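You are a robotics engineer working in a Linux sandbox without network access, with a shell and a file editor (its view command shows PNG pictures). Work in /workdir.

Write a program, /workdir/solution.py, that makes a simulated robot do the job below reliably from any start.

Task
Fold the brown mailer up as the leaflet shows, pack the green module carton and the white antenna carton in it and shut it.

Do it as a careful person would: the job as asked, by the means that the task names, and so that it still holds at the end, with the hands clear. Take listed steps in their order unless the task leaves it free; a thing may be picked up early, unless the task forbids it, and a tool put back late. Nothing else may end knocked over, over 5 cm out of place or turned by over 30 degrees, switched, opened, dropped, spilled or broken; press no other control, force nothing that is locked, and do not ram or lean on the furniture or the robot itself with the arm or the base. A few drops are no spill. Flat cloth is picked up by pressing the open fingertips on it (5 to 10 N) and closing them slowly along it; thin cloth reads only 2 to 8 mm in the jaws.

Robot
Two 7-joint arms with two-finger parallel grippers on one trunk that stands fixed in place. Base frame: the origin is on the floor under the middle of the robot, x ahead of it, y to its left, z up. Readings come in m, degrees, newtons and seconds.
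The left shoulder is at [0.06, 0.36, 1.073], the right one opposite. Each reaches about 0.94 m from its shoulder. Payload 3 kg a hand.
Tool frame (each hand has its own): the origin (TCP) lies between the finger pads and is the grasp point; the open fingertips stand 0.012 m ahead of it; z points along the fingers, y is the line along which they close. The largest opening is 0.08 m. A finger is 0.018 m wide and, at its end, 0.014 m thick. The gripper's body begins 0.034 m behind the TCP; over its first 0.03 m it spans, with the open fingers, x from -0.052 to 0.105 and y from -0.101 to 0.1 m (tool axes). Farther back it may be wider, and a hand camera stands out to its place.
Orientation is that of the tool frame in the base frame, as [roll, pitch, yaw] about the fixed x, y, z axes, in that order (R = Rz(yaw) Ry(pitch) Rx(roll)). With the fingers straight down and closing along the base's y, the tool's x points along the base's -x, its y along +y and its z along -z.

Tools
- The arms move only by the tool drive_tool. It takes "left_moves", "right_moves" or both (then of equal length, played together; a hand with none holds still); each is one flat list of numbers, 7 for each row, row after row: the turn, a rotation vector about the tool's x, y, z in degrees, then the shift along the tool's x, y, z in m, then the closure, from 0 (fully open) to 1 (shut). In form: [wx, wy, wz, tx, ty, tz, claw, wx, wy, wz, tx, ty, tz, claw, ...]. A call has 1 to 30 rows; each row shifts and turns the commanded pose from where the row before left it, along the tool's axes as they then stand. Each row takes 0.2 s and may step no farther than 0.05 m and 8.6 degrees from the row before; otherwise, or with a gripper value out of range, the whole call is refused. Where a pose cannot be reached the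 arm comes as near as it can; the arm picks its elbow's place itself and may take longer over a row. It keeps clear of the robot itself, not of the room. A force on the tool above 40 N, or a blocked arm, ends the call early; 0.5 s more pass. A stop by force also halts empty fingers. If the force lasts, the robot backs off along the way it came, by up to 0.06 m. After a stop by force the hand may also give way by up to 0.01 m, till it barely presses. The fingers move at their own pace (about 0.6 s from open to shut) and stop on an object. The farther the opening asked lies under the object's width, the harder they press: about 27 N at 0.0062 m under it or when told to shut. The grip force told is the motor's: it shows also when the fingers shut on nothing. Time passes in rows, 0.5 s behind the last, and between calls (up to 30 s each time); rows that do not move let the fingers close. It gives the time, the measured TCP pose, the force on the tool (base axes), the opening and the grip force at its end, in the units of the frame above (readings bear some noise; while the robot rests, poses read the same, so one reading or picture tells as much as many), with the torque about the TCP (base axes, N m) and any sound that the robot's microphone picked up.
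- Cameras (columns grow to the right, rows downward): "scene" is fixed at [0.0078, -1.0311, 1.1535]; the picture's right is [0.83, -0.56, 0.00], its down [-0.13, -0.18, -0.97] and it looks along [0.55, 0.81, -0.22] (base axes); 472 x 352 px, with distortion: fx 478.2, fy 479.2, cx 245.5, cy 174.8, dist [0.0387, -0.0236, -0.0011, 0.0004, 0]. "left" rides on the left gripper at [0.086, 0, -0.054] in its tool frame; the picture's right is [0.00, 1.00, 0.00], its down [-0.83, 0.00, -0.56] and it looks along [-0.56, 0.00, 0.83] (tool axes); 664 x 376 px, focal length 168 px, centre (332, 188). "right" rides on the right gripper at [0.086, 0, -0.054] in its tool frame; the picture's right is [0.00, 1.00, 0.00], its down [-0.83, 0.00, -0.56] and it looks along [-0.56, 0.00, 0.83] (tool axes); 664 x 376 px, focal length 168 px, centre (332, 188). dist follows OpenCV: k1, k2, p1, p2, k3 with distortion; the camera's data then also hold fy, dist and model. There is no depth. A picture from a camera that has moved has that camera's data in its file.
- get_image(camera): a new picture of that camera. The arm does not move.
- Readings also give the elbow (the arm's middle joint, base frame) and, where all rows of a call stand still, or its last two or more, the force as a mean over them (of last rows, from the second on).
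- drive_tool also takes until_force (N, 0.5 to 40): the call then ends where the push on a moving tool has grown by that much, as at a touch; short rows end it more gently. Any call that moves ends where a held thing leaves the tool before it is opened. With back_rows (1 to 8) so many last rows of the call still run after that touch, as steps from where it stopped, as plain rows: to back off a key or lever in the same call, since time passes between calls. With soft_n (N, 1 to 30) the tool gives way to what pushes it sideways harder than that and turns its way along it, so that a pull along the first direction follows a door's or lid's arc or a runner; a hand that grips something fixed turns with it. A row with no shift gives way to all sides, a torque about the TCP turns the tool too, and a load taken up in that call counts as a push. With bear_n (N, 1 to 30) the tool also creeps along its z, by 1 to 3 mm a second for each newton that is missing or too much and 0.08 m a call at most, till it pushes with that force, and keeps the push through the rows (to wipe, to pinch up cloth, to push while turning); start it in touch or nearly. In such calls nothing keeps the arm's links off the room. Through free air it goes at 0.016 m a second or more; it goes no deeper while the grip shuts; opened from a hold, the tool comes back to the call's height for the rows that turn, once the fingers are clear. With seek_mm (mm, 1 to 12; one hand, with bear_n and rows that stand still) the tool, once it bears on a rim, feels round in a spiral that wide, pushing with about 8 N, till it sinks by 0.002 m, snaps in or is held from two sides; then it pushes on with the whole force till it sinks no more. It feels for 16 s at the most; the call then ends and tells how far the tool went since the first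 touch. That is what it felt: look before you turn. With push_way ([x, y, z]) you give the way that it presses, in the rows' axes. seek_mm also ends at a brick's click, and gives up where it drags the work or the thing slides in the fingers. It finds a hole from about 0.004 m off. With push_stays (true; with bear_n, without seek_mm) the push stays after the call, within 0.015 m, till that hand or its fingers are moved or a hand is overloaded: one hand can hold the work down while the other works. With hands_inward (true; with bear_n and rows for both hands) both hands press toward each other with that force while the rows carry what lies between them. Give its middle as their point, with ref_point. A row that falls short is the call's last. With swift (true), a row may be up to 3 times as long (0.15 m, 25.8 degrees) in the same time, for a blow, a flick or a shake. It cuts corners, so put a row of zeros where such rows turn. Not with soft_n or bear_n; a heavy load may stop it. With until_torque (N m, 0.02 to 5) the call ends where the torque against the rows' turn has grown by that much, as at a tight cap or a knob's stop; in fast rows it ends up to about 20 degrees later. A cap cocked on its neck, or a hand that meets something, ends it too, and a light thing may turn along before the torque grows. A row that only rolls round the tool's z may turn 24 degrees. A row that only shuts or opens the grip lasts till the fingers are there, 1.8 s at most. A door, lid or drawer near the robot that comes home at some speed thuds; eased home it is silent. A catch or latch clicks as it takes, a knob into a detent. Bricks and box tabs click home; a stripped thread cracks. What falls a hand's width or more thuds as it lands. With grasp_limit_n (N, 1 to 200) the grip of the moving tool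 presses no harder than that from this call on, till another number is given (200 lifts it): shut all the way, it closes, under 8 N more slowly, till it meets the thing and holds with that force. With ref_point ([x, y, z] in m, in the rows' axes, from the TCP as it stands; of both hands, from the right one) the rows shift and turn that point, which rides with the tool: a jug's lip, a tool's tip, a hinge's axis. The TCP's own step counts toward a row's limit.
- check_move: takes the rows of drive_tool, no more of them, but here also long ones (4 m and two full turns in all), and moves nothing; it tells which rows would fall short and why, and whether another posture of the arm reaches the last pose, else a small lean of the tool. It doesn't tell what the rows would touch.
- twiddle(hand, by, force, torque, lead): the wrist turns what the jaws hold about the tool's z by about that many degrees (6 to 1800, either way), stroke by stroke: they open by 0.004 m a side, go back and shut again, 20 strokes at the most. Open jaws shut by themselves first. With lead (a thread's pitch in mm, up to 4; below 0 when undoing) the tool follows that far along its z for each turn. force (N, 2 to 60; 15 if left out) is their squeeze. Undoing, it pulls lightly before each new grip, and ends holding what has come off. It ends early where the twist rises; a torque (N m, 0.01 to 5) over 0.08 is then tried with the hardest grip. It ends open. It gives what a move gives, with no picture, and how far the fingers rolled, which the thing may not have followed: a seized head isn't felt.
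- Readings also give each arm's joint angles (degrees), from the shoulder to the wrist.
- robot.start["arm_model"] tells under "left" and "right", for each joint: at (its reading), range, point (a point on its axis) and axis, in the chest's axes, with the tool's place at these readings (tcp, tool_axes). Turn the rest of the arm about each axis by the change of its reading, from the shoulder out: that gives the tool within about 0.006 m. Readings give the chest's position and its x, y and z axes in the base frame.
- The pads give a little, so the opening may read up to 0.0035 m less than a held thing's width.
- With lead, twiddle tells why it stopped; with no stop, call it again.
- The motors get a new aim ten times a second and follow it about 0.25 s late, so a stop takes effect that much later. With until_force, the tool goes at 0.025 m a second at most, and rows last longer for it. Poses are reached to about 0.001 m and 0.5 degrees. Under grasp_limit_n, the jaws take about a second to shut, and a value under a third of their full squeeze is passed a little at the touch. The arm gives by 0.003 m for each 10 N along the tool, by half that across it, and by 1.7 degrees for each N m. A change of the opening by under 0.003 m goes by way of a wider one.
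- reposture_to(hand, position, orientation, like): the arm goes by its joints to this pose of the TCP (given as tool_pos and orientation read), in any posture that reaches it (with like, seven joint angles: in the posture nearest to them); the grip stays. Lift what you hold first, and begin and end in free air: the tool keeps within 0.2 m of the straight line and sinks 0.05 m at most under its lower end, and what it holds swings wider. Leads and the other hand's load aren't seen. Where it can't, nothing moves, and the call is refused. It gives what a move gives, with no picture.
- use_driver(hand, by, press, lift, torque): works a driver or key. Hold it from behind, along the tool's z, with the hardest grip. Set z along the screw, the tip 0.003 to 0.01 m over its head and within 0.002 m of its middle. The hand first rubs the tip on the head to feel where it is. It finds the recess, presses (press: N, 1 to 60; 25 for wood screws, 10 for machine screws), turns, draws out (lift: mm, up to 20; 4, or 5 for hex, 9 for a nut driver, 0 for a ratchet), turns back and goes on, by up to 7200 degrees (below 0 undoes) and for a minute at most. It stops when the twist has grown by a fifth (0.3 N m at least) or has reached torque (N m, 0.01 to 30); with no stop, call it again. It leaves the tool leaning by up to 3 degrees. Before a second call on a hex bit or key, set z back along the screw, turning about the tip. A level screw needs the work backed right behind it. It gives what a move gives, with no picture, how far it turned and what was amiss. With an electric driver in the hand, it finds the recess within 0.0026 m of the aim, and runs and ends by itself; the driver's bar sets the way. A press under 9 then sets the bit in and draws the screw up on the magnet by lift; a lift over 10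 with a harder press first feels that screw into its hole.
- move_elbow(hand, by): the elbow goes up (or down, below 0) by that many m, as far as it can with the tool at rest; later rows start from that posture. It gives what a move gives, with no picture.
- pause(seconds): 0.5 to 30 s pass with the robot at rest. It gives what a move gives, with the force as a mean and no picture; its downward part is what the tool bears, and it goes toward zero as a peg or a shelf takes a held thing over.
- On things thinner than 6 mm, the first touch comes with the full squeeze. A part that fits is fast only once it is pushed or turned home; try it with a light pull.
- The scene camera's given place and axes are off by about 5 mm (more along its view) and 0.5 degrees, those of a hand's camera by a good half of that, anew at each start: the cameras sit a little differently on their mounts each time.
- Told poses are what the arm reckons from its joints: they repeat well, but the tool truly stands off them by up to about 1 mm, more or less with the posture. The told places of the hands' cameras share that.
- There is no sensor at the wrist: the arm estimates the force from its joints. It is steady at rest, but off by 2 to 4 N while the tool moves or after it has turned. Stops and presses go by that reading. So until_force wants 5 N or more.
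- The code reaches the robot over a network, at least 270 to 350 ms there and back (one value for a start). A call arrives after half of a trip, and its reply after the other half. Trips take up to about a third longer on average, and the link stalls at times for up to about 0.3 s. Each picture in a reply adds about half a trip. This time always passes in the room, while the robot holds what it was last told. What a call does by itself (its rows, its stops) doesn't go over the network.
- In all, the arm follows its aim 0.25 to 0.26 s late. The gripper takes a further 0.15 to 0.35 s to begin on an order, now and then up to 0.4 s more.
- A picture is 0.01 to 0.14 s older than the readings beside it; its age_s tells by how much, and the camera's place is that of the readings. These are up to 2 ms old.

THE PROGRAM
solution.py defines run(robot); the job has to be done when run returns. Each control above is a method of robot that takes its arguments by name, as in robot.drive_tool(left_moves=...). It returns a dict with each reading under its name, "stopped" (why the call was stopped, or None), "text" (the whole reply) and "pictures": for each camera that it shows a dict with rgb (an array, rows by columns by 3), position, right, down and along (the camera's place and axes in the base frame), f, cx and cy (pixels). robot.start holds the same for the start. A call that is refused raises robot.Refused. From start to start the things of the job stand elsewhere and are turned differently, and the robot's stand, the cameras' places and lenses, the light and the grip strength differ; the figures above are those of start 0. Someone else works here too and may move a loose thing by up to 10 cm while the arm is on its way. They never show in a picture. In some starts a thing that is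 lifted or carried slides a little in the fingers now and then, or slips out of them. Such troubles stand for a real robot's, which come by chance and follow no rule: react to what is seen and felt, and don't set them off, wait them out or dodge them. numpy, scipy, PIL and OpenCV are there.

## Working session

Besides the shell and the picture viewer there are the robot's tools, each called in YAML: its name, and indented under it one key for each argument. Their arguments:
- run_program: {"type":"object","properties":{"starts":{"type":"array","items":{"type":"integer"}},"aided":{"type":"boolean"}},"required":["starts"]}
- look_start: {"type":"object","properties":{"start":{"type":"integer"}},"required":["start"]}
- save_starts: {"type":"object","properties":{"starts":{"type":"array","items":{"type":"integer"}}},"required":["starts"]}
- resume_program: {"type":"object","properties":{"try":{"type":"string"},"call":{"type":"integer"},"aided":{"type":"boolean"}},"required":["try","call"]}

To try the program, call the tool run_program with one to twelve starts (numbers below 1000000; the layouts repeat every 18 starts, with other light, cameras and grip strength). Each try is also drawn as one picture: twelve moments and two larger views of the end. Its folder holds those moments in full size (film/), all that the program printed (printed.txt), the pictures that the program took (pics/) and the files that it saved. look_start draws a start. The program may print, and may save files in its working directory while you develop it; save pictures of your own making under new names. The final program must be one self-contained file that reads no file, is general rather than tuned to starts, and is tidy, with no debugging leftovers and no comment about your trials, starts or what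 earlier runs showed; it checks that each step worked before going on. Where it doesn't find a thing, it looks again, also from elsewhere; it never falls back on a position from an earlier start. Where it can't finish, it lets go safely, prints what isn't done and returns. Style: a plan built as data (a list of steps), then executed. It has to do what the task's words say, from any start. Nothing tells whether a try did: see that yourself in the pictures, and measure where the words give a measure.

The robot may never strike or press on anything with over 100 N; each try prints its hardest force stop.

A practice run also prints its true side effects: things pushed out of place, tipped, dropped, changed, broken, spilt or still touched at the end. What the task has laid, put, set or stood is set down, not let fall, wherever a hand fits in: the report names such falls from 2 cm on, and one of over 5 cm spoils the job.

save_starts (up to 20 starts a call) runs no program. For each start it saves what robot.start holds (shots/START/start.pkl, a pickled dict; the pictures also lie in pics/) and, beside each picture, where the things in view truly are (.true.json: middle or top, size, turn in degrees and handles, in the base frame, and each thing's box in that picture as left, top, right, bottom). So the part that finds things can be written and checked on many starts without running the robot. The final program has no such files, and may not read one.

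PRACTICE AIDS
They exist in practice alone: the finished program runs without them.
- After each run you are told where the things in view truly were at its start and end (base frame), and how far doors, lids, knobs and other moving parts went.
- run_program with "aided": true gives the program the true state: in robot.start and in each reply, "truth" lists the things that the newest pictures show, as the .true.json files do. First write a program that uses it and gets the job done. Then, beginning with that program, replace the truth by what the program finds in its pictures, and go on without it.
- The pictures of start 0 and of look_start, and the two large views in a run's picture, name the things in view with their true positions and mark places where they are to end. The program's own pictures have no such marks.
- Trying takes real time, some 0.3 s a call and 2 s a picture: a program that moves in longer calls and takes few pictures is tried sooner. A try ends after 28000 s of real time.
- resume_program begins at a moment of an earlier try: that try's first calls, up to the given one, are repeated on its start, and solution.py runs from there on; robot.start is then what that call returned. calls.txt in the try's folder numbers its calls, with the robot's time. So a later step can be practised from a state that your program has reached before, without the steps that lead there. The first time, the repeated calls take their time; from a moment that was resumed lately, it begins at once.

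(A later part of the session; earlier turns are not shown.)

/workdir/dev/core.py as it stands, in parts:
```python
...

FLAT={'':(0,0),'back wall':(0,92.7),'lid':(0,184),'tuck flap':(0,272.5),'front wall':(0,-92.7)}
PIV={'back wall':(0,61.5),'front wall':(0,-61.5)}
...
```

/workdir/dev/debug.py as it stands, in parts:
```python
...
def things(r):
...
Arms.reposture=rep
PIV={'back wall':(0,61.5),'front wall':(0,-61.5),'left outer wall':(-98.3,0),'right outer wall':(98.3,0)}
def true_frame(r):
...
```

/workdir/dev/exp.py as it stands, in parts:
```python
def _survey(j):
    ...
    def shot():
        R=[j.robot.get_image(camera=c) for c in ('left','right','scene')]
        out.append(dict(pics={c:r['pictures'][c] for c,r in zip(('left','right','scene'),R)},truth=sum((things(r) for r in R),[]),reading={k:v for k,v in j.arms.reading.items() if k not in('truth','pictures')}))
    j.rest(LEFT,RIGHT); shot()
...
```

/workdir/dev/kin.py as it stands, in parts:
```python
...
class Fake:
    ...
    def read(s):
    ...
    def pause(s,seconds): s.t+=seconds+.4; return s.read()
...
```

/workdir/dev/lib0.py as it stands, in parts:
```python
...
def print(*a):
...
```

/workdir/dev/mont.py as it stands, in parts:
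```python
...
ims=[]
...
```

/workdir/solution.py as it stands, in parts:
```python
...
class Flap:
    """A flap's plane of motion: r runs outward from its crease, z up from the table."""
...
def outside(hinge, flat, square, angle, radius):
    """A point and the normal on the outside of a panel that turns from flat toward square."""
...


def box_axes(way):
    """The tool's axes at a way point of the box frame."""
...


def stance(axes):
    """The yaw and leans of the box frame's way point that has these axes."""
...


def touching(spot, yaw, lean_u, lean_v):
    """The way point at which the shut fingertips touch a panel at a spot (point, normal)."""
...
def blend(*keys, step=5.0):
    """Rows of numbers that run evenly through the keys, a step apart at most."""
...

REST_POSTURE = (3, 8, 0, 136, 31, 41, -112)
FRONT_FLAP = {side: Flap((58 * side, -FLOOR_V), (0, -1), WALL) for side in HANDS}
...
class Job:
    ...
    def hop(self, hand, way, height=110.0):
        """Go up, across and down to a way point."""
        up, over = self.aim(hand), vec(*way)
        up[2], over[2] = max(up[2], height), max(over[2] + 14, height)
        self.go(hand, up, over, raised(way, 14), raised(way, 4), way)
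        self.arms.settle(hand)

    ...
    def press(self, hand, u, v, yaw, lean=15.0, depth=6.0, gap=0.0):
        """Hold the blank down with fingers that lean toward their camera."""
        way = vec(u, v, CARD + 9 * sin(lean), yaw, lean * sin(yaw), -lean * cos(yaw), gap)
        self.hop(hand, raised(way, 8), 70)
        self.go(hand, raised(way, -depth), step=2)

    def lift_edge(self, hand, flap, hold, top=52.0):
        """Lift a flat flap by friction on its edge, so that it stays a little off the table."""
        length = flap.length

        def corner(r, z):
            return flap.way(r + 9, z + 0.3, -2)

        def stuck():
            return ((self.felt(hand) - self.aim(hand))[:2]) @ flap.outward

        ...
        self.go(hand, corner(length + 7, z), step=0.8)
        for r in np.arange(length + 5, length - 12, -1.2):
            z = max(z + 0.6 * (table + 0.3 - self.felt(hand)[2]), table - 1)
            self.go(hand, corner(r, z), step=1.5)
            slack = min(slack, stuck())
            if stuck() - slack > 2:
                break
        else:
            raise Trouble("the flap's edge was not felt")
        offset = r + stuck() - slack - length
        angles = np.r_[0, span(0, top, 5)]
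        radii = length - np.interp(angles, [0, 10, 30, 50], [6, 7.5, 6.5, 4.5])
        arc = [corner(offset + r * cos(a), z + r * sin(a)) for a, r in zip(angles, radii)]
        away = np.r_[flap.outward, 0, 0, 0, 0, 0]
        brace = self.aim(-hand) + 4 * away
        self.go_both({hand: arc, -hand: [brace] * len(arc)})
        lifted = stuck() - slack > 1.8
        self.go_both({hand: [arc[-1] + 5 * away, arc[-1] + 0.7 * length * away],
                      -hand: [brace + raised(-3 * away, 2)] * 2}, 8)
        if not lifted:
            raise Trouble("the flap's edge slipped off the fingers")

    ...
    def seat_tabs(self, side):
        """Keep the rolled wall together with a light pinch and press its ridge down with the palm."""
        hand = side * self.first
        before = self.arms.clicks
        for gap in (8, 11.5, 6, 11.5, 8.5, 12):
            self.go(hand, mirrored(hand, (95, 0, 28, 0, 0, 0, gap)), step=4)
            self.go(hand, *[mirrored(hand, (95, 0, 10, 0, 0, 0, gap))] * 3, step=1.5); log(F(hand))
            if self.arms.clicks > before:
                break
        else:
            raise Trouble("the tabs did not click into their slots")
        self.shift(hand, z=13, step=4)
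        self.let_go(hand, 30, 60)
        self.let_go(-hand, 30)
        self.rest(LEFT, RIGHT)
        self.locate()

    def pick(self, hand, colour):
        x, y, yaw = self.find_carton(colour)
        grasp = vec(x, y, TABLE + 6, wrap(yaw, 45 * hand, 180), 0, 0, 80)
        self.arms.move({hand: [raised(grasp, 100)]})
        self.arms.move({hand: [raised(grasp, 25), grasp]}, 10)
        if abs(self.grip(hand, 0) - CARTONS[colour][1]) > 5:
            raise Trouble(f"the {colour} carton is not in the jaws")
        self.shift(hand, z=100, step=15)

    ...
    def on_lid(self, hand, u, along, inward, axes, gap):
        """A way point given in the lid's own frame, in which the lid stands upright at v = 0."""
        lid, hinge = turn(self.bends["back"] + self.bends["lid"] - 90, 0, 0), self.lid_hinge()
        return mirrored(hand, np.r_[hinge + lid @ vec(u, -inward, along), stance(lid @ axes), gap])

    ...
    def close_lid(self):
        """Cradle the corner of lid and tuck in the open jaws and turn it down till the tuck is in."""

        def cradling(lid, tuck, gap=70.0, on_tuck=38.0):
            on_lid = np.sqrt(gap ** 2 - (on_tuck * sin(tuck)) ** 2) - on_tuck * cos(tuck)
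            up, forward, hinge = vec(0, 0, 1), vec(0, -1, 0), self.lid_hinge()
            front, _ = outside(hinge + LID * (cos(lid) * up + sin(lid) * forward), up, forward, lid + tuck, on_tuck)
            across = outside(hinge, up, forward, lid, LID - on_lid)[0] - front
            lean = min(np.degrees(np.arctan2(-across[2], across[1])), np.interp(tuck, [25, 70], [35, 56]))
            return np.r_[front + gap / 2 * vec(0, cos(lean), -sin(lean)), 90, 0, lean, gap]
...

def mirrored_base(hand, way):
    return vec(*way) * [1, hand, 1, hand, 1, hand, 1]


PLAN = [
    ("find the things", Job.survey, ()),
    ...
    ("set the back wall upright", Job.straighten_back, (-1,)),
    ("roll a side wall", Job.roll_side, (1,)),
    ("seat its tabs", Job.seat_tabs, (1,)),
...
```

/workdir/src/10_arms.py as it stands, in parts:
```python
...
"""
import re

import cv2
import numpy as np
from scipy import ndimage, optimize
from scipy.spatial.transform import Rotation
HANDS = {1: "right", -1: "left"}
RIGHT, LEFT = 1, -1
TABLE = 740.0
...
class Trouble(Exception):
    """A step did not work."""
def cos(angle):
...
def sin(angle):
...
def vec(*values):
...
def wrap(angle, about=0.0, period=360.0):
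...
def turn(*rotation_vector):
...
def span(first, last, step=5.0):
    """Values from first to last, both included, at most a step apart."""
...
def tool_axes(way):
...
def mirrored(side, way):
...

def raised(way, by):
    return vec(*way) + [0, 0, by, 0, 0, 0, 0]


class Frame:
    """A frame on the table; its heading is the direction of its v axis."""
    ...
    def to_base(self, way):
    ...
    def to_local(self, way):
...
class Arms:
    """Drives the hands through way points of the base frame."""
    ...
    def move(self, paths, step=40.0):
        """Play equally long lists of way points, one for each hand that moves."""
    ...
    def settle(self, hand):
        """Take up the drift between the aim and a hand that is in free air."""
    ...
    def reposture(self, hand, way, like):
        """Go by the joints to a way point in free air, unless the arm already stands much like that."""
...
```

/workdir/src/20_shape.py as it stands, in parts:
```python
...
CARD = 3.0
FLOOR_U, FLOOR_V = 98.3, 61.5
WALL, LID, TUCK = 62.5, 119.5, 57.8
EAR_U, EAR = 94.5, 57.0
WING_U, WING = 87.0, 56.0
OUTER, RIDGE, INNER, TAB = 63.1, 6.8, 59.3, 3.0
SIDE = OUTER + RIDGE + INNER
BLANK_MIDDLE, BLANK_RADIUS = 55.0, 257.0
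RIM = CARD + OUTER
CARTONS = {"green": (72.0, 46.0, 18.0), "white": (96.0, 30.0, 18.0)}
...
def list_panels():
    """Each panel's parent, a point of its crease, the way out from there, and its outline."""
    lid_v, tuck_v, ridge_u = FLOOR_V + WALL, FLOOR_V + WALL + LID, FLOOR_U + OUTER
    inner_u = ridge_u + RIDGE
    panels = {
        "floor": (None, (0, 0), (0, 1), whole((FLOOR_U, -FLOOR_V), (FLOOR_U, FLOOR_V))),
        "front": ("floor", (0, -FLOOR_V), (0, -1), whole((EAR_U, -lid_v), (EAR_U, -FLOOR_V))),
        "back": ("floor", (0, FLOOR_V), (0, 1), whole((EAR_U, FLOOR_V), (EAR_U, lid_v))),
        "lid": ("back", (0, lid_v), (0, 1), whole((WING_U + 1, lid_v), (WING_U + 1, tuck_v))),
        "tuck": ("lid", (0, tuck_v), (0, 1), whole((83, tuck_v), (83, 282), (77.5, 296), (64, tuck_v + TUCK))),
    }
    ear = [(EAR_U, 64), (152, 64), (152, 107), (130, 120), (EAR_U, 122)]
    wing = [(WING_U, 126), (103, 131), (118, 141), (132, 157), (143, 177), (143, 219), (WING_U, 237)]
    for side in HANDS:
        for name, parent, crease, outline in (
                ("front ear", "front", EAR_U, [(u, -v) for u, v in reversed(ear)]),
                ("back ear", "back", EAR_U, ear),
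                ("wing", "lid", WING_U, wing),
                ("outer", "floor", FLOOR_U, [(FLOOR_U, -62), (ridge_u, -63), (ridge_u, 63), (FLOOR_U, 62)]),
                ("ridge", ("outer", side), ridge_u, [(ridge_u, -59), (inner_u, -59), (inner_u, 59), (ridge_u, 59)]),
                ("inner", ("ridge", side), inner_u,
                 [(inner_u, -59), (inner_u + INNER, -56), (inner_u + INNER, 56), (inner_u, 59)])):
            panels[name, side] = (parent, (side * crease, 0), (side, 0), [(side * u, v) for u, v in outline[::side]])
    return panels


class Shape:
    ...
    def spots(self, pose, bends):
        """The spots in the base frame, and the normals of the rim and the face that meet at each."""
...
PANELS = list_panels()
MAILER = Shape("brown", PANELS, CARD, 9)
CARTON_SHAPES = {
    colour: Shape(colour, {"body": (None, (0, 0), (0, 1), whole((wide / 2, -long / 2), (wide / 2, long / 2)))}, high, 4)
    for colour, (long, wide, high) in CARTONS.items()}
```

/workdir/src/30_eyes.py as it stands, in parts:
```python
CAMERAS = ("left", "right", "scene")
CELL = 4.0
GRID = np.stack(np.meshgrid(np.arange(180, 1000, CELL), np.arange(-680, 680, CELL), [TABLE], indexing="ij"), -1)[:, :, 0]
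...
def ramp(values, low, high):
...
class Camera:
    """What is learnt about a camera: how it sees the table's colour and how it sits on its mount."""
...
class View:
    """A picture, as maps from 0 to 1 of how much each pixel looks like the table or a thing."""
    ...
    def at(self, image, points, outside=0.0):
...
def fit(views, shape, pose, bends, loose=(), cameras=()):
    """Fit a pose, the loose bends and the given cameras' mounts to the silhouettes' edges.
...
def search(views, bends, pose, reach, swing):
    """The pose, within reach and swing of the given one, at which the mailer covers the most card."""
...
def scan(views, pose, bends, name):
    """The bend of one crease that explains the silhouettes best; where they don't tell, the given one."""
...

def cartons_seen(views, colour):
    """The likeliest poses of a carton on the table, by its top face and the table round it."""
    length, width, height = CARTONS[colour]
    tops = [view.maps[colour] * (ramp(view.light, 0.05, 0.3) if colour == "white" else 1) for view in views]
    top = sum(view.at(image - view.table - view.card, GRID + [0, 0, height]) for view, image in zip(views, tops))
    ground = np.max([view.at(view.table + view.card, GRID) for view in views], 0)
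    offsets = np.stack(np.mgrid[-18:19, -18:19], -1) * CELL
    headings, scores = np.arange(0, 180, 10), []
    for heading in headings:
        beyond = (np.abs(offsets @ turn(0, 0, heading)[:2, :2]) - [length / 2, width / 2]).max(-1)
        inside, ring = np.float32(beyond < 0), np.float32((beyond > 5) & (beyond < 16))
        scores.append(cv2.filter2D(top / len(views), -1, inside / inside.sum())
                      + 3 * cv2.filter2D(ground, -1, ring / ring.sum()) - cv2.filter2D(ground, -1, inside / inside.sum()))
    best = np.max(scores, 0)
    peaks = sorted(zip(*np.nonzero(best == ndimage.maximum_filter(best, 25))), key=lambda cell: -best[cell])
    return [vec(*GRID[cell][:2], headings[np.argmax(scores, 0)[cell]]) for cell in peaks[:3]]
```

View /workdir/pics/m.png

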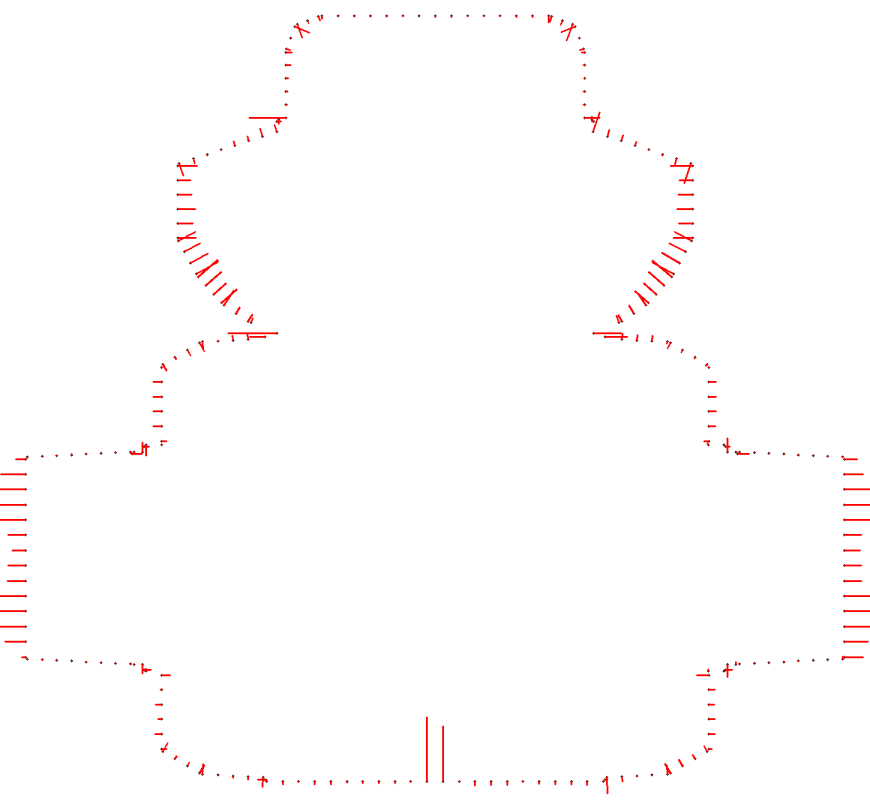

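```bash
cd /workdir; python3 - <<'E'
s=open('src/20_shape.py').read()
s=s.replace("(103, 131), (118, 141), (132, 157), (143, 177), (143, 219), (WING_U, 237)]","(102.5, 132), (117, 142.5), (130, 158.5), (141, 177.5), (141.5, 219.5), (WING_U, 238)]\n    end = [(228.7, -56), (228.7, -46), (232, -44), (232, -22), (228.7, -20)]\n    inner = [(inner_u, -59), *end, *[(u, -v) for u, v in reversed(end)], (inner_u, 59)]")
s=s.replace("""inner_u,
                 [(inner_u, -59), (inner_u + INNER, -56), (inner_u + INNER, 56), (inner_u, 59)])):""","inner_u, inner)):")
s=s.replace("(152, 64), (152, 107), (130, 120)","(152.5, 64), (152.5, 107), (130, 119.3)")
s=s.replace("EAR_U, EAR = 94.5, 57.0\nWING_U, WING = 87.0, 56.0\nOUTER, RIDGE, INNER, TAB = 63.1, 6.8, 59.3, 3.0","EAR_U, WING_U = 94.5, 87.0\nOUTER, RIDGE, INNER = 63.1, 6.8, 59.3")
open('src/20_shape.py','w').write(s)

s=open('src/30_eyes.py').read()
s=s[:s.index('def cartons_seen')]+'''def follow(views, pose, bends, doubtful):
    """The mailer's pose and bends now. Creases that are flat or latched square count as fixed."""
    def settled(start):
        angles = dict(bends)
        for name in doubtful:
            angles[name] = scan(views, start, angles, name)
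        return fit(views, MAILER, start, angles, [name for name in angles if name in doubtful or angles[name] not in (0, 90)])

    best = settled(pose)
    if best[2] < 0.5:
        best = max(best, settled(search(views, bends, pose, 132, 45)), key=lambda found: found[2])
    if best[2] < 0.25:
        raise Trouble("the mailer is not seen as it should be")
    return best[:2]


def spot_carton(views, colour):
    """The pose of a carton that lies on the table in these views, or None."""
    length, width, height = CARTONS[colour]
    tops = [view.maps[colour] * (ramp(view.light, 0.05, 0.3) if colour == "white" else 1) for view in views]
    top = sum(view.at(image - view.table - view.card, GRID + [0, 0, height]) for view, image in zip(views, tops))
    ground = np.max([view.at(view.table + view.card, GRID) for view in views], 0)
    offsets = np.stack(np.mgrid[-18:19, -18:19], -1) * CELL
    headings, scores = np.arange(0, 180, 10), []
    for heading in headings:
        beyond = (np.abs(offsets @ turn(0, 0, heading)[:2, :2]) - [length / 2, width / 2]).max(-1)
        inside, ring = (np.float32(mask / mask.sum()) for mask in (beyond < 0, (beyond > 5) & (beyond < 16)))
        scores.append(cv2.filter2D(top / len(views), -1, inside - ring) + cv2.filter2D(ground, -1, 2 * ring - inside))
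    best, turned = np.max(scores, 0), headings[np.argmax(scores, 0)]
    peaks = sorted(zip(*np.nonzero(best == ndimage.maximum_filter(best, 25))), key=lambda cell: -best[cell])
    for cell in peaks[:3]:
        pose, _, share = fit(views, CARTON_SHAPES[colour], vec(*GRID[cell][:2], turned[cell]), {})
        if share > 0.5 and np.linalg.norm(pose[:2] - GRID[cell][:2]) < 15:
            return pose
    return None


def distances(places, points):
    """How far each place lies from the nearest of the points, seen from above."""
    return spatial.cKDTree(points[:, :2]).query(places[..., :2])[0]


def room_on_table(views, things):
    """For each cell, how far it is to the table's edge or to anything but the given loose things."""
    free = np.uint8(sum(view.at(view.table, GRID) for view in views) > 0.9)
    for shape, pose in things:
        cells = (shape.spots(pose, {})[0] - GRID[0, 0])[:, 1::-1] / CELL
        for index in range(len(shape.panels)):
            outline = cv2.convexHull(np.int32(np.round(cells[shape.owners == index])))
            cv2.fillConvexPoly(free, outline, 1)
            cv2.polylines(free, [outline], True, 1, int(3 + 2 * shape.thickness / CELL))
    return CELL * ndimage.distance_transform_edt(np.pad(cv2.medianBlur(free, 3), 1))[1:-1, 1:-1]


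'''
open('src/30_eyes.py','w').write(s)
s=open('src/10_arms.py').read()
s=s.replace("from scipy import ndimage, optimize","from scipy import ndimage, optimize, spatial")
s=s.replace("import re\n","import re\nfrom collections import namedtuple\n")
s=s.replace("def raised(","def mirrored_base(hand, way):\n    return vec(*way) * [1, hand, 1, hand, 1, hand, 1]\n\n\ndef raised(")
open('src/10_arms.py','w').write(s)
s=open('src/50_job.py').read()
open('src/40_card.py','w').write(s[:s.index('REST_POSTURE = ')])
E
cat > src/50_job.py <<'E'
REST = (560, -300, TABLE + 170, 90, 0, -20, 80)
REST_POSTURE = (3, 8, 0, 136, 31, 41, -112)
OUTLOOKS = [(590, -190, TABLE + 150, 145, 0, 0, 80), (430, -230, TABLE + 250, 0, 0, 0, 80)]
FRONT_FLAP = Flap((58, -FLOOR_V), (0, -1), WALL)
BACK_FLAP = Flap((0, FLOOR_V), (0, 1), WALL)
SIDE_FLAP = Flap((FLOOR_U, 0), (1, 0), SIDE)
# Where parts of the hands come down near the table while they fold, in the box frame.
HANDS_ROOM = np.array([(u, v, 0) for v, far in ((-250, 90), (-180, 90), (-110, 290), (-15, 385), (15, 385), (100, 250))
                       for u in span(-far, far, 20)])


def shoulder(hand):
    return vec(60, -360 * hand)


class Job:
    def __init__(self, robot):
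        self.robot = robot
        self.arms = Arms(robot)
        self.cameras = {name: Camera(2 if name == "scene" else 1) for name in CAMERAS}
        self.box = self.work = self.room = None
        self.bends = {name: 0.0 for name in PANELS}
        self.cartons = {}
        self.holds = {}
        self.carried = {}

    # Looking.

    def look(self, *names):
        return [View(self.robot.get_image(camera=name)["pictures"][name], self.cameras[name]) for name in names or CAMERAS]

    def look_round(self):
        """Pictures of the whole table, taken by both hands from several sides."""
        views = []
        for way in OUTLOOKS:
            self.arms.move({hand: [mirrored_base(hand, way)] for hand in HANDS})
            views += self.look("left", "right")
        self.rest(LEFT, RIGHT)
        return views + self.look()

    def locate(self, *doubtful):
        """Look where the mailer is and how it is bent; tells how far it has moved."""
        before = self.box.pose
        pose, self.bends = follow(self.look(), before, self.bends, doubtful)
        self.box = Frame(*pose)
        return np.linalg.norm((pose - before) * [1, 1, 2])

    def expect(self, name, likely, least, most=125):
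        self.bends[name] = likely
        self.locate(name)
        if not least <= self.bends[name] <= most:
            raise Trouble(f"the panel stands at {self.bends[name]:.0f} degrees")

    # Moves in the box frame.

    def go(self, hand, *ways, step=40.0):
        self.go_both({hand: ways}, step)

    def go_both(self, paths, step=40.0):
        self.arms.move({hand: [self.box.to_base(vec(*way)) for way in ways] for hand, ways in paths.items()}, step)

    def aim(self, hand):
        return self.box.to_local(self.arms.aim[hand])

    def felt(self, hand):
        return self.box.to_local(self.arms.felt(hand))

    def approach(self, ways):
        """Go to way points beside the mailer and follow it, should it have been moved meanwhile."""
        for _ in range(3):
            self.go_both({hand: [way] for hand, way in ways.items()})
            if self.holds or self.locate() < 8:
                return
        raise Trouble("the mailer does not stay in its place")

    def hop(self, hand, way, height=110.0):
        """Go up, across and down to a way point."""
        up, over = self.aim(hand), vec(*way)
        over[2] = max(over[2] + 14, height)
        if up[2] < height:
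            self.go(hand, raised(up, height - up[2]))
        self.approach({hand: over})
        self.go(hand, raised(way, 14), raised(way, 4), way)
        self.arms.settle(hand)

    def shift(self, hand, u=0.0, v=0.0, z=0.0, step=40.0):
        self.go(hand, self.aim(hand) + [u, v, z, 0, 0, 0, 0], step=step)

    def grip(self, hand, gap):
        self.arms.move({hand: [np.r_[self.arms.aim[hand][:6], gap]]})
        return self.arms.felt(hand)[6]

    def seize(self, hand, width, what):
        if not -3.5 < self.grip(hand, 0) - width < 3 or self.arms.felt(hand)[6] < 1:
            raise Trouble(f"the {what} is not in the jaws")

    def let_go(self, hand, gap=60.0, back=45.0):
        self.grip(hand, gap)
        way = self.arms.aim[hand].copy()
        way[:3] -= back * tool_axes(way)[:, 2]
        self.arms.move({hand: [way]}, 15)
        self.holds.pop(hand, None)

    def rest(self, *hands):
        """Take hands off the mailer and out to their own sides, from where their cameras see the work."""
        paths = {}
        for hand in hands:
            if self.holds.get(hand) == "flat":
                self.shift(hand, z=15, step=6)
            elif hand in self.holds:
                self.let_go(hand, 34)
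            self.holds.pop(hand, None)
            up, way = self.arms.aim[hand].copy(), mirrored_base(hand, REST)
            if np.abs(up - way).max() > 1:
                up[2] = max(up[2], TABLE + 110)
                paths[hand] = [up, way]
        if paths:
            self.arms.move(paths)
        for hand in paths:
            self.arms.reposture(hand, paths[hand][-1], REST_POSTURE)

    def recover(self, doubtful):
        """Set down what is carried, let go of the mailer, draw back and look again."""
        for hand, grasp in list(self.carried.items()):
            if self.arms.felt(hand)[6] > 12:
                self.shift(hand, z=max(100 - self.aim(hand)[2], 0), step=15)
                self.arms.move({hand: [raised(grasp, 95)]}, 20)
                self.set_down(hand, self.box.to_local(grasp))
            self.carried.pop(hand, None)
        for hand in sorted(HANDS, key=lambda hand: hand in self.holds):
            if np.hypot(*self.aim(hand)[:2]) < 260 and hand not in self.holds:
                self.let_go(hand, max(self.arms.aim[hand][6], 24))
            self.rest(hand)
        if self.box:
            self.locate(*doubtful)

    # Holding the mailer.

    def press(self, hand, u, v, yaw, lean, depth, gap=0.0):
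        """Hold the blank down with fingers that lean toward their camera."""
        way = vec(u, v, CARD + 9 * sin(lean), yaw, lean * sin(yaw), -lean * cos(yaw), gap)
        self.hop(hand, raised(way, 8), 50)
        self.holds[hand] = "flat"
        self.go(hand, raised(way, -depth), step=2)

    def hold_flat(self, hand):
        """Press the side wall, while it still lies flat, on the table."""
        if self.holds.get(hand) != "flat":
            self.rest(hand)
            self.press(hand, 190 * hand, 0, 90 * hand, lean=22, depth=8, gap=66)
        self.rest(-hand)

    def hold_wall(self, hand, wall):
        """Pinch the front wall, which sets it upright, or the finished side wall, and bear on it."""
        way, width, short = {"front wall": ((50, -FLOOR_V, 45, 90, 30, 0, 30), CARD, 8),
                             "side wall": ((95, -38, 47, 0, 0, -8, 30), RIDGE + CARD, 0)}[wall]
        if self.holds.get(hand) != wall:
            self.rest(LEFT, RIGHT)
            self.hop(hand, mirrored(hand, way) + [0, -short, 0, 0, 0, 0, 30], 85)
            self.holds[hand] = wall
            self.go(hand, mirrored(hand, way), step=4)
            self.seize(hand, width, wall)
            self.shift(hand, z=-5, step=2)

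    # Handling the cartons.

    def find_carton(self, colour):
        """Look for a carton from where the hands rest and then from higher up on either side."""
        pose = spot_carton(self.look(), colour)
        for hand in sorted(HANDS, key=lambda hand: hand * self.cartons[colour][1]):
            if pose is None:
                self.arms.move({hand: [mirrored_base(hand, (450, -330, TABLE + 220, 0, 0, 0, 80))]})
                pose = spot_carton(self.look(HANDS[hand]), colour)
                self.rest(hand)
        return pose

    def pick(self, colour, pose):
        """Take a carton up by its long sides; tells with which hand."""
        hand, width = RIGHT if pose[1] < 0 else LEFT, CARTONS[colour][1]

        def grasping(x, y, heading):
            away = vec(x, y) - shoulder(hand)
            lean = -away / np.linalg.norm(away) * np.clip((np.linalg.norm(away) - 750) / 4, 0, 24)
            return vec(x, y, TABLE + 6, wrap(heading, 50 * hand, 180), *lean, width + 22)

        self.arms.move({hand: [raised(grasping(*pose), 100)]})
        for _ in range(4):
            self.arms.move({hand: [raised(grasping(*pose), 40)]}, 25)
            before, pose = pose, spot_carton(self.look(HANDS[hand]), colour)
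            if pose is None:
                raise Trouble(f"the {colour} carton is no longer under the hand")
            if np.linalg.norm(pose[:2] - before[:2]) < 6 and abs(wrap(pose[2] - before[2], 0, 180)) < 8:
                break
        grasp = grasping(*pose)
        grasp[3] = wrap(grasp[3], self.arms.aim[hand][3], 180)
        self.arms.settle(hand)
        self.arms.move({hand: [raised(grasp, 20), grasp]}, 7)
        self.seize(hand, width, f"{colour} carton")
        self.carried[hand] = np.r_[grasp[:6], 0]
        self.shift(hand, z=18, step=9)
        return hand

    def set_down(self, hand, place):
        """Lower the carried carton till it stands, open the jaws and rise."""
        self.go(hand, raised(place, 36), raised(place, 24), step=15)
        self.arms.settle(hand)
        for height in (16, 10, 5, 1, -1.5):
            self.go(hand, raised(place, height), step=2)
            if self.felt(hand)[2] - self.aim(hand)[2] > 2:
                break
        width = self.felt(hand)[6]
        self.grip(hand, width + 12)
        del self.carried[hand]
        self.shift(hand, z=100, step=15)
        if width < 12:
            raise Trouble("the carton has slipped out of the jaws")

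    def is_packed(self, colour, hand):
        """Look into the mailer from above."""
        self.go(hand, (20 * hand, 0, 115, 0, 0, 0, 80))
        view, = self.look(HANDS[hand])
        floor = np.stack(np.meshgrid(span(-84, 84, CELL), span(-52, 56, CELL), [CARD + CARTONS[colour][2]]), -1)[:, :, 0]
        self.shift(hand, u=260 * hand)
        self.rest(hand)
        return carton_among(view, self.box.point(floor), colour)

    # The steps.

    def survey(self):
        self.rest(LEFT, RIGHT)
        views = self.look_round()
        pose = fit(views, MAILER, search(views[2:], self.bends, vec(560, 0, 0), 288, 180), self.bends)[0]
        pose, _, share = fit(views, MAILER, pose, self.bends, cameras=list(self.cameras.values()))
        self.cartons = {colour: spot_carton(views, colour) for colour in CARTONS}
        if share < 0.6 or any(found is None for found in self.cartons.values()):
            for camera in self.cameras.values():
                camera.mount = np.zeros(6)
            raise Trouble("the mailer or a carton is not seen")
        self.box = Frame(*pose)
        self.room = room_on_table(views[:-1], [(MAILER, pose), *zip(CARTON_SHAPES.values(), self.cartons.values())])
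        behind = GRID[(self.room == 0) & (GRID[..., 0] > 600)]
        places = np.c_[np.arange(470, 410, -5) + BLANK_MIDDLE, np.zeros(12)]
        roomy = np.r_[distances(places[:-1], behind) > BLANK_RADIUS + 12, True]
        self.work = Frame(places[roomy][0, 0] - BLANK_MIDDLE, 0, 0)

    def slide_path(self, heading):
        """Frames that take the blank's middle to the work place and then turn it to the heading."""
        first, last = (frame.point((0, BLANK_MIDDLE, 0))[:2] for frame in (self.box, self.work))
        keys = (*first, wrap(self.box.heading)), (*last, wrap(self.box.heading)), (*last, heading)
        return [Frame(x - BLANK_MIDDLE * cos(a), y - BLANK_MIDDLE * sin(a), a) for x, y, a in blend(*np.array(keys) * [1, 1, 2.5], step=9) / [1, 1, 2.5]]

    def clear_room(self):
        """Set cartons aside that lie where the blank or the hands have to pass."""
        frames = self.slide_path(0) if self.bends["front"] < 10 else [self.box]
        busy = np.vstack([MAILER.spots(frame.pose, self.bends)[0][::4] for frame in frames] + [frames[-1].point(HANDS_ROOM)])
        views = self.look()
        for colour in CARTONS:
            pose = spot_carton(views, colour)
            if pose is None and distances(self.cartons[colour], busy) < 58:
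                pose = self.find_carton(colour)
            if pose is None:
                continue
            self.cartons[colour] = pose
            if distances(pose, busy) > 58:
                continue
            others = np.array([other for name, other in self.cartons.items() if name != colour])
            reach = np.linalg.norm(GRID[..., :2] - shoulder(RIGHT if pose[1] < 0 else LEFT), axis=-1)
            spare = np.min([distances(GRID, busy) - 60, self.room - 56, distances(GRID, others) - 120, 740 - reach, reach - 330], 0)
            merit = np.minimum(spare, 15) - np.linalg.norm(GRID[..., :2] - pose[:2], axis=-1) / 30
            x, y, _ = GRID[np.unravel_index(merit.argmax(), merit.shape)]
            hand = self.pick(colour, pose)
            place = vec(x, y, TABLE + 6, 0, 0, 0, 0)
            self.arms.move({hand: [raised(place, 18)]}, 20)
            self.set_down(hand, self.box.to_local(place))
            self.cartons[colour] = vec(x, y, 0)
            self.rest(hand)

    def square_up(self):
        """Slide the blank to the work place with a fingertip in either notch between ear and wing."""
        for _ in range(4):
            heading = wrap(self.box.heading)
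            if abs(heading) < 4 and np.linalg.norm(self.box.origin - self.work.origin) < 12:
                return
            side, goal = (1, 0) if abs(heading) < 100 else (-1, 88 * np.sign(heading))
            ways = {hand: mirrored(side * hand, (136, 137, 0.6, 90, 0, 0, 0)) for hand in HANDS}
            outer = {hand: mirrored(side * hand, (150, 141, 0.6, 90, 0, 0, 0)) for hand in HANDS}
            before = self.box.origin
            self.approach({hand: raised(way, 60) for hand, way in outer.items()})
            if np.linalg.norm(self.box.origin - before) > 15:
                raise Trouble("the blank has been moved")
            self.go_both({hand: [raised(way, 16), raised(way, 6)] for hand, way in outer.items()})
            for hand in HANDS:
                self.arms.settle(hand)
            self.go_both({hand: [outer[hand], ways[hand]] for hand in HANDS}, 1.3)
            frames = self.slide_path(goal)
            self.arms.move({hand: [frame.to_base(way) for frame in frames] for hand, way in ways.items()})
            self.box = frames[-1]
            self.go_both({hand: [raised(way, 1), raised(way, 40)] for hand, way in outer.items()}, 10)
            self.rest(LEFT, RIGHT)
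            self.locate()
        raise Trouble("the blank does not follow the fingers")

    def lift_edge(self, hand, flap, hold):
        """Lift a flat flap by friction on its edge, so that it stays a little off the table."""
        length = flap.length

        def corner(r, z):
            return flap.way(r + 9, z + 0.3, -2)

        def stuck():
            return ((self.felt(hand) - self.aim(hand))[:2]) @ flap.outward

        self.hop(hand, corner(length - 29, 9), 60)
        self.go(hand, corner(length - 29, 0.5), step=1.2)
        table = self.felt(hand)[2] - CARD + 0.2
        self.holds[hand] = "flat"
        self.press(-hand, *hold, depth=8.5)
        del self.holds[hand]
        self.go(hand, corner(length - 29, 8), corner(length + 7, 8), corner(length + 7, 3), step=8)
        z, slack = table + 0.6, 2.0
        self.go(hand, corner(length + 7, z), step=0.8)
        for r in np.arange(length + 5, length - 12, -1.2):
            z = max(z + 0.6 * (table + 0.3 - self.felt(hand)[2]), table - 1)
            self.go(hand, corner(r, z), step=1.5)
            slack = min(slack, stuck())
            if stuck() - slack > 2:
                break
        else:
            raise Trouble("the flap's edge was not felt")
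        offset = r + stuck() - slack - length
        angles = np.r_[0, span(0, 52, 5)]
        radii = length - np.interp(angles, [0, 10, 30, 50], [6, 7.5, 6.5, 4.5])
        arc = [corner(offset + r * cos(a), z + r * sin(a)) for a, r in zip(angles, radii)]
        away = np.r_[flap.outward, 0, 0, 0, 0, 0]
        brace = self.aim(-hand) + 4 * away
        self.go_both({hand: arc, -hand: [brace] * len(arc)})
        lifted = stuck() - slack > 1.8
        self.go_both({hand: [arc[-1] + 5 * away, arc[-1] + 0.7 * length * away],
                      -hand: [brace + raised(-3 * away, 2)] * 2}, 8)
        if not lifted:
            raise Trouble("the flap's edge slipped off the fingers")

    def raise_front(self):
        """Get the open jaws round the front wall's edge, shut them and turn the wall upright."""
        flap, gap, depth, hold = FRONT_FLAP, 36.0, 20.0, (48, 20, 180, 27)

        def round_edge(at, lean):
            r = flap.length * cos(at) + CARD / 2 * sin(at) - depth * sin(lean) - gap / 2 * cos(lean)
            z = CARD / 2 * (1 - cos(at)) + flap.length * sin(at) - depth * cos(lean) + gap / 2 * sin(lean)
            return flap.way(r, z, lean, 90, gap)

        if self.bends["front"] < 19:
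            self.lift_edge(RIGHT, flap, hold)
        else:
            self.press(LEFT, *hold, depth=6.5)
        first = max(self.bends["front"], 25)
        angle = max(first + 20, 62)
        leans = min(27, 100 - angle), 90 - angle
        self.hop(RIGHT, round_edge(first, leans[0]) + np.r_[20 * flap.outward, 0, 0, 0, 0, 0])
        self.go(RIGHT, *[round_edge(a, np.interp(a, [first, angle - 15], leans)) for a in span(first, angle - 15)], step=4)
        self.seize(RIGHT, CARD, "front wall")
        self.holds[RIGHT] = "edge"
        self.rest(LEFT)
        start, crease = self.aim(RIGHT), np.r_[flap.crease, CARD / 2]
        self.go(RIGHT, *[np.r_[crease + turn(-a, 0, 0) @ (start[:3] - crease), start[3:5], start[5] + a, 0]
                         for a in span(0, 90 - angle)], step=8)

    def raise_back(self):
        """Hold the back wall down and turn the floor up by the pinched front wall, to break their crease."""
        held = self.aim(RIGHT)
        hold = vec(-60, FLOOR_V + 32, CARD + 6, 180, -21, 21, 0)

        def tilted(angle):
            return held + [0, 2 * FLOOR_V * (1 - cos(angle)), 2 * FLOOR_V * sin(angle), 0, 0, 0, 0]

        self.hop(LEFT, raised(hold, 8), 70)
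        self.go(LEFT, raised(hold, -9), step=2)
        self.go(RIGHT, *map(tilted, span(0, 88)), step=8)
        self.go(RIGHT, *map(tilted, span(88, 42)), step=12)
        self.go(LEFT, raised(hold, 15), step=6)
        self.go(LEFT, hold + [-140, 0, 60, 0, 0, 0, 0])
        self.rest(LEFT)
        self.go(RIGHT, *map(tilted, span(42, 3)), step=12)
        self.go(RIGHT, tilted(0.5), step=1.5)
        self.hold_flat(LEFT)
        self.expect("front", 85, 35)
        self.expect("back", 45, 28)

    def fold_back_wall(self):
        def pushing(angle, radius, u, lean_u, lean_v):
            return touching(BACK_FLAP.behind(angle, radius, u), -90, lean_u, lean_v)

        def sweep(*keys, step):
            self.go(RIGHT, *[pushing(*key) for key in blend(*keys)], step=step)

        self.hold_flat(LEFT)
        self.hop(RIGHT, pushing(18, 135, 165, 55, 0), 130)
        sweep((18, 135, 165, 55, 0), (18, 135, 110, 55, 0), (35, 138, 110, 60, 0), (70, 145, 108, 58, 20),
              (125, 140, 106, 50, 28), (125, 130, 70, 35, 32), (125, 55, 30, 20, 32), step=12)
        sweep((125, 55, 30, 20, 32), (157, 55, 30, 20, 28), step=3)
        self.robot.pause(seconds=12)
        sweep((157, 55, 30, 20, 28), (125, 55, 30, 20, 32), (105, 130, 70, 35, 32), (100, 140, 106, 50, 28),
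              (70, 145, 108, 58, 20), (70, 145, 190, 58, 20), step=12)
        self.rest(RIGHT)
        self.bends.update({("back ear", side): -20 for side in HANDS})
        self.expect("back", 91, 80)

    def fold_front_wall(self):
        def pushing(angle):
            return touching(FRONT_FLAP.behind(angle, 55, -28), 0, 0, -np.interp(angle, [70, 140], [27, 12]))

        self.hold_flat(LEFT)
        self.hop(RIGHT, pushing(35))
        self.go(RIGHT, *map(pushing, span(35, 135)), step=5)
        self.go(RIGHT, *map(pushing, span(135, 157)), step=3)
        self.robot.pause(seconds=12)
        self.go(RIGHT, *map(pushing, span(157, 70, 10)), step=10)
        self.rest(RIGHT)
        self.bends.update({("front ear", side): -20 for side in HANDS})
        self.expect("front", 91, 80)

    def fold_back_ear(self, hand):
        def pushing(angle, radius, z, *stance):
            spot = outside(vec(EAR_U, FLOOR_V, z), vec(1, 0, 0), vec(0, -1, 0), angle, radius)
            return mirrored(hand, touching(spot, *stance))

        keys = [(-48, 58, 36, 108, 40, 12), (0, 48, 36, 84, 42, -4), (40, 48, 35, 62, 32, -4), (62, 48, 32, 35, 12, 0),
                (80, 48, 30, 0, 0, 0), (110, 46, 30, 0, -4, -3), (140, 45, 30, 0, -4, -10), (185, 45, 30, 0, -4, -10)]
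        path = [pushing(*key) for key in blend(*keys)]
        self.hold_flat(-hand)
        self.go(hand, path[0] + mirrored(hand, (50, 0, 20, 0, 0, 0, 0)), path[0])
        self.go(hand, *path, step=8)
        self.robot.pause(seconds=1)
        self.go(hand, *[pushing(*key) for key in blend(keys[-1], keys[-2], (60, 55, 30, 0, 0, 0), step=10)])
        self.shift(hand, u=70 * hand, v=-20, z=60)
        self.rest(hand)
        self.expect(("back ear", hand), 97, 50)

    def fold_front_ear(self, hand):
        def pushing(angle, radius, z, *stance):
            spot = outside(vec(EAR_U, -FLOOR_V, z), vec(1, 0, 0), vec(0, 1, 0), angle, radius)
            return mirrored(hand, touching(spot, *stance))

        keys = [(-48, 48, 9, 0, 18, 0), (0, 60, 9, 0, 18, -3), (35, 54, 9, 0, 18, 0), (70, 46, 22, 0, 8, 4),
                (100, 42, 24, 0, 0, 4), (150, 42, 24, 0, 0, 4), (185, 42, 24, 0, 0, 4)]
        path = [pushing(*key) for key in blend(*keys, step=8)]
        self.hold_flat(-hand)
        self.hop(hand, path[0])
        self.go(hand, *path, step=8)
        self.robot.pause(seconds=1)
        self.go(hand, *[pushing(*key) for key in blend(keys[-1], keys[-3], (70, 50, 30, 0, 0, 4), step=10)])
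        self.rest(hand)
        self.expect(("front ear", hand), 97, 50)

    def straighten_back(self, hand):
        def pushing(angle):
            return mirrored(hand, touching(BACK_FLAP.behind(angle, 135, 120), 90, 55, 12))

        self.hold_flat(-hand)
        self.go(hand, pushing(52) + mirrored(hand, (70, 0, 0, 0, 0, 0, 0)), pushing(52))
        self.go(hand, *map(pushing, span(52, 89)), pushing(75), step=8)
        self.shift(hand, u=70 * hand)
        self.rest(LEFT, RIGHT)
        self.expect("back", 88, 76)

    def roll_side(self, hand):
        """Tilt the box to get a finger under the side wall, raise that and roll it over the ears."""
        self.hold_wall(-hand, "front wall")
        held, rear = raised(self.aim(-hand), 5), vec(0, FLOOR_V, 0)

        def tilted(angle):
            return np.r_[rear + turn(-angle, 0, 0) @ (held[:3] - rear), stance(turn(-angle, 0, 0) @ box_axes(held)), 0]

        def raising(angle):
            lean = np.interp(angle, [5, 20, 50, 90], [24, 38, 38, 12])
            spot = SIDE_FLAP.behind(angle, np.interp(angle, [5, 20, 45], [129, 122, 114]), 0)
            return mirrored(hand, touching(spot, np.interp(angle, [35, 70], [90, 0]), lean, 0))

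        def straddling(pad_u, z, clear=1.5):
            gap = FLOOR_U + CARD / 2 + clear - pad_u
            return vec(pad_u + gap / 2, 0, z, 0, 0, 0, gap)

        self.hop(hand, raising(5.5) + mirrored(hand, (20, 0, 0, 0, 0, 0, 0)))
        self.go(-hand, *map(tilted, span(0, 25)), step=8)
        self.go(hand, raising(5.5), step=4)
        self.go(-hand, *map(tilted, span(25, 3)), step=8)
        self.go(-hand, held, raised(held, -5), step=2)
        self.go(hand, *map(raising, span(5.5, 90)), step=12)
        over = [(90, 0, 108, 0, 5, 0, 0), (78, 0, 96, 0, 0, 0, 0), straddling(74, 84, 24), straddling(77, 66, 27),
                straddling(77, 64, 27), straddling(56, 62, 6), straddling(54, 50, 4), straddling(60, 38),
                straddling(70, 30), straddling(77, 28), straddling(91, 35, 0)]
        for part in (over[:5], over[5:8], over[8:]):
            self.go(hand, *[mirrored(hand, way) for way in part], step=5)
        self.seat_tabs(hand)

    def seat_tabs(self, hand):
        """Keep the rolled wall together with a light pinch and press its ridge down with the palm."""
        before = self.arms.clicks
        for gap in (8, 11.5, 6, 11.5, 8.5, 12):
            self.go(hand, mirrored(hand, (95, 0, 28, 0, 0, 0, gap)), step=4)
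            self.go(hand, *[mirrored(hand, (95, 0, 10, 0, 0, 0, gap))] * 3, step=1.5)
            if self.arms.clicks > before:
                break
        self.shift(hand, z=13, step=4)
        self.let_go(hand, 30, 60)
        self.rest(LEFT, RIGHT)
        self.bends.update({(name, hand): 90 for name in ("front ear", "back ear", "ridge", "inner")}, front=89)
        self.expect(("outer", hand), 90, 82)
        self.bends["outer", hand] = 90

    def pack(self, colour, side):
        pose = self.find_carton(colour)
        if pose is None:
            hand = side
        else:
            hand, lean = self.pick(colour, pose), 12
            place = mirrored(side, (33, 3, CARD + 6 + CARTONS[colour][1] / 2 * sin(lean), 0, -lean, 0, 0))
            self.go(hand, mirrored(hand, (230, 0, 30, 0, 0, 0, 0)), step=20)
            self.locate()
            self.go(hand, mirrored(hand, (200, 0, 88, 0, 0, 0, 0)), raised(place, 76), step=20)
            self.set_down(hand, place)
        if not self.is_packed(colour, hand):
            raise Trouble(f"the {colour} carton is not seen in the mailer")

    def lid_hinge(self):
        return vec(0, FLOOR_V + WALL * cos(self.bends["back"]), CARD / 2 + WALL * sin(self.bends["back"]))

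    def on_lid(self, hand, u, along, inward, axes, gap):
        """A way point given in the lid's own frame, in which the lid stands upright at v = 0."""
        lid, hinge = turn(self.bends["back"] + self.bends["lid"] - 90, 0, 0), self.lid_hinge()
        return mirrored(hand, np.r_[hinge + lid @ vec(u, -inward, along), stance(lid @ axes), gap])

    def fold_tuck(self, hand):
        def pinching(angle, u=64, gap=0):
            axes = turn(angle, 0, 0) @ box_axes(vec(0, 0, 0, -90, 80, 0, 0))
            return self.on_lid(hand, u, LID + 38 * cos(angle), 38 * sin(angle), axes, gap)

        self.hold_wall(-hand, "side wall")
        first = self.bends["tuck"]
        self.go(hand, pinching(first, 200, 60), pinching(first, 100, 60))
        self.go(hand, pinching(first, gap=60), step=10)
        self.seize(hand, CARD, "tuck flap")
        self.go(hand, *map(pinching, span(first, 95)))
        self.go(hand, *map(pinching, span(95, 55, 8)))
        self.let_go(hand, 50, 120)
        self.rest(hand)
        self.expect("tuck", 48, 30)

    def fold_wing(self, hand):
        axes = box_axes(vec(0, 0, 0, -90, 80, 0, 0))

        def pushing(angle, radius, gap):
            point, normal = outside(vec(WING_U, 0), vec(1, 0), vec(0, 1), angle, radius)
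            u, inward = point + 7 * abs(normal[1]) * normal
            return self.on_lid(hand, u, 62, inward - 7 - gap / 2, axes, gap)

        self.hold_wall(-hand, "side wall")
        keys = [(-30, 52, 60), (10, 46, 60), (40, 46, 60), (90, 42, 60), (135, 40, 60)]
        path = [pushing(*key) for key in blend(*keys)]
        self.go(hand, path[0] + mirrored(hand, (70, 0, 10, 0, 0, 0, 0)), path[0])
        self.go(hand, *path, step=6)
        self.go(hand, *[self.on_lid(hand, u, 62, 2, axes, gap) for u, gap in ((55, 44), (52, 28), (51, 16), (51, 10))], step=2)
        self.robot.pause(seconds=2)
        self.grip(hand, 80)
        self.go(hand, pushing(100, 66, 80), step=8)
        self.shift(hand, u=120 * hand, step=15)
        self.rest(LEFT, RIGHT)
        self.expect(("wing", hand), 95, 75)

    def shut_lid(self):
        """Cradle the corner of lid and tuck in the open jaws and turn it down till the tuck is in."""

        def cradling(lid, tuck, gap=70.0, on_tuck=38.0):
            on_lid = np.sqrt(gap ** 2 - (on_tuck * sin(tuck)) ** 2) - on_tuck * cos(tuck)
            up, forward, hinge = vec(0, 0, 1), vec(0, -1, 0), vec(0, FLOOR_V + 1, CARD / 2 + WALL)
            front, _ = outside(hinge + LID * (cos(lid) * up + sin(lid) * forward), up, forward, lid + tuck, on_tuck)
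            across = outside(hinge, up, forward, lid, LID - on_lid)[0] - front
            lean = min(np.degrees(np.arctan2(-across[2], across[1])), np.interp(tuck, [25, 70], [35, 56]))
            return np.r_[front + gap / 2 * vec(0, cos(lean), -sin(lean)), 90, 0, lean, gap]

        hold = vec(-93.5, -10, RIM + 9, 90, -85, 0, 50)
        self.hop(LEFT, hold + [-60, 0, 6, 0, 0, 0, 0])
        self.go(LEFT, raised(hold, 6), step=15)
        self.holds[LEFT] = "flat"
        self.go(LEFT, raised(hold, -3), step=1.5)
        lid, tuck = max(self.bends["lid"], 0), self.bends["tuck"]
        self.hop(RIGHT, cradling(lid - 8, tuck - 23), 270)
        keys = (lid - 8, tuck - 23), (lid, tuck), (lid + 4, 107), (69, 107)
        self.go(RIGHT, *[cradling(*key) for key in blend(*keys)], step=6)
        self.go(RIGHT, (0, -29, self.aim(RIGHT)[2] + 3, 90, 0, 0, 80), (0, -29, RIM + 1, 90, 0, 0, 80), step=2)
        self.go(LEFT, raised(hold, 8), hold + [-90, 0, 30, 0, 0, 0, 0], step=15)
        self.rest(LEFT)
        self.shift(RIGHT, z=35)
        self.go(RIGHT, (0, -42, RIM + 30, 0, 0, 0, 70), (0, -42, RIM + 15, 0, 0, 0, 70))
        self.go(RIGHT, (0, -42, RIM - 4, 0, 0, 0, 70), step=1.5)
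        self.robot.pause(seconds=5)
        self.shift(RIGHT, z=20, step=3)
        self.rest(RIGHT)
        self.bends.update(back=90, tuck=90)
        self.expect("lid", 90, 84)


E
cat > src/90_run.py <<'E'
# After trouble in a step, its panels are looked at anew and the plan goes back by so many steps.
Step = namedtuple("Step", "name action arguments panels back", defaults=((), (), 0))

PLAN = [
    Step("find the things", Job.survey),
    Step("make room", Job.clear_room),
    Step("lay the blank square", Job.square_up, back=1),
    Step("keep the room clear", Job.clear_room),
    Step("raise the front wall", Job.raise_front, (), ["front"], back=3),
    Step("raise the back wall", Job.raise_back, (), ["back", "front"], back=1),
    Step("fold the back wall", Job.fold_back_wall, (), ["back"]),
    Step("fold the front wall", Job.fold_front_wall, (), ["front"]),
    Step("fold the right back ear", Job.fold_back_ear, [RIGHT], ["back", ("back ear", RIGHT)]),
    Step("fold the right front ear", Job.fold_front_ear, [RIGHT], ["front", ("front ear", RIGHT)]),
    Step("fold the left back ear", Job.fold_back_ear, [LEFT], ["back", ("back ear", LEFT)]),
    Step("fold the left front ear", Job.fold_front_ear, [LEFT], ["front", ("front ear", LEFT)]),
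    Step("set the back wall upright", Job.straighten_back, [LEFT], ["back"]),
    Step("keep the room clear", Job.clear_room),
    Step("lock the right side wall", Job.roll_side, [RIGHT], [("outer", RIGHT), ("ridge", RIGHT)]),
    Step("lock the left side wall", Job.roll_side, [LEFT], [("outer", LEFT), ("ridge", LEFT)]),
    Step("pack the green module carton", Job.pack, ["green", LEFT]),
    Step("pack the white antenna carton", Job.pack, ["white", RIGHT]),
    Step("fold the tuck flap", Job.fold_tuck, [RIGHT], ["tuck"]),
    Step("fold the right wing", Job.fold_wing, [RIGHT], [("wing", RIGHT)]),
    Step("fold the left wing", Job.fold_wing, [LEFT], [("wing", LEFT)]),
    Step("shut the lid", Job.shut_lid, (), ["lid", "tuck"]),
]
ATTEMPTS = 5


def run(robot):
    job = Job(robot)
    failures = [0] * len(PLAN)
    index = 0
    while index < len(PLAN) and max(failures) < ATTEMPTS:
        step = PLAN[index]
        try:
            step.action(job, *step.arguments)
            index += 1
        except (Trouble, robot.Refused) as trouble:
            print(f"Trouble in '{step.name}': {trouble}")
            failures[index] += 1
            index -= step.back
            for _ in range(3):
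                try:
                    job.recover(step.panels)
                    break
                except (Trouble, robot.Refused) as further:
                    print(f"Trouble in drawing back: {further}")
            else:
                break
    if index < len(PLAN):
        print("Not done: " + "; ".join(step.name for step in PLAN[index:]))
    else:
        print("The mailer is folded, packed and shut.")
E
python3 dev/mont.py 057 left,right 7 9 2; grep -n "fw=" runs/04[23]_start0/log.txt | cut -c1-200 | head -20
```

```text
10
runs/042_start0/log.txt:2:   snap ('right',) G=(665,307,749,-151,0) W=(760,-343,749,175,0) box=(464,-4,742,-2,0) bw=51 fw=50
runs/043_start0/log.txt:2:106.2 L -190 0 14 -90 -22 0 66 err [-0.4 -0.5 -1.6] | G=(665,307,749,-151,0) W=(760,-343,749,175,0) box=(472,-2,742,0,0) bw=34 fw=89
runs/043_start0/log.txt:4:110.4 R 58 -61 42 90 0 0 60 | fw=60
runs/043_start0/log.txt:5:111.8 R 58 -61 87 90 0 0 60 | fw=51
runs/043_start0/log.txt:32:   pose [472.3  -2.3 740. ] -0.3 G=(665,307,749,-151,0) W=(760,-343,749,175,0) box=(472,-2,742,0,0) bw=91 fw=50 l=2 lbe=-23 rbe=-23 rlw=1
runs/043_start0/log.txt:35:205.5 R 30 -34 49 0 0 -15 0 err [-0.  -1.7  0.7] | fw=125
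runs/043_start0/log.txt:36:206.9 R 30 -27 45 0 0 -13 0 err [-0.3 -1.5  0.9] | fw=133
runs/043_start0/log.txt:37:209.9 R 30 -12 26 0 0 -12 0 err [-0.1 -5.4  8.3] | box=(474,-2,741,0,0) fw=147 lfe=-19 rfe=-19
runs/043_start0/log.txt:39:226.7 R 30 -90 50 0 0 -27 0 | fw=92 lfe=-27 rfe=-27
runs/043_start0/log.txt:42:   pose [473.8  -2.1 740. ] -0.1 G=(665,307,749,-151,0) W=(760,-343,749,175,0) box=(474,-2,742,0,0) bw=91 fw=92 l=1 lbe=-23 lfe=-27 rbe=-23 rlw=1
```

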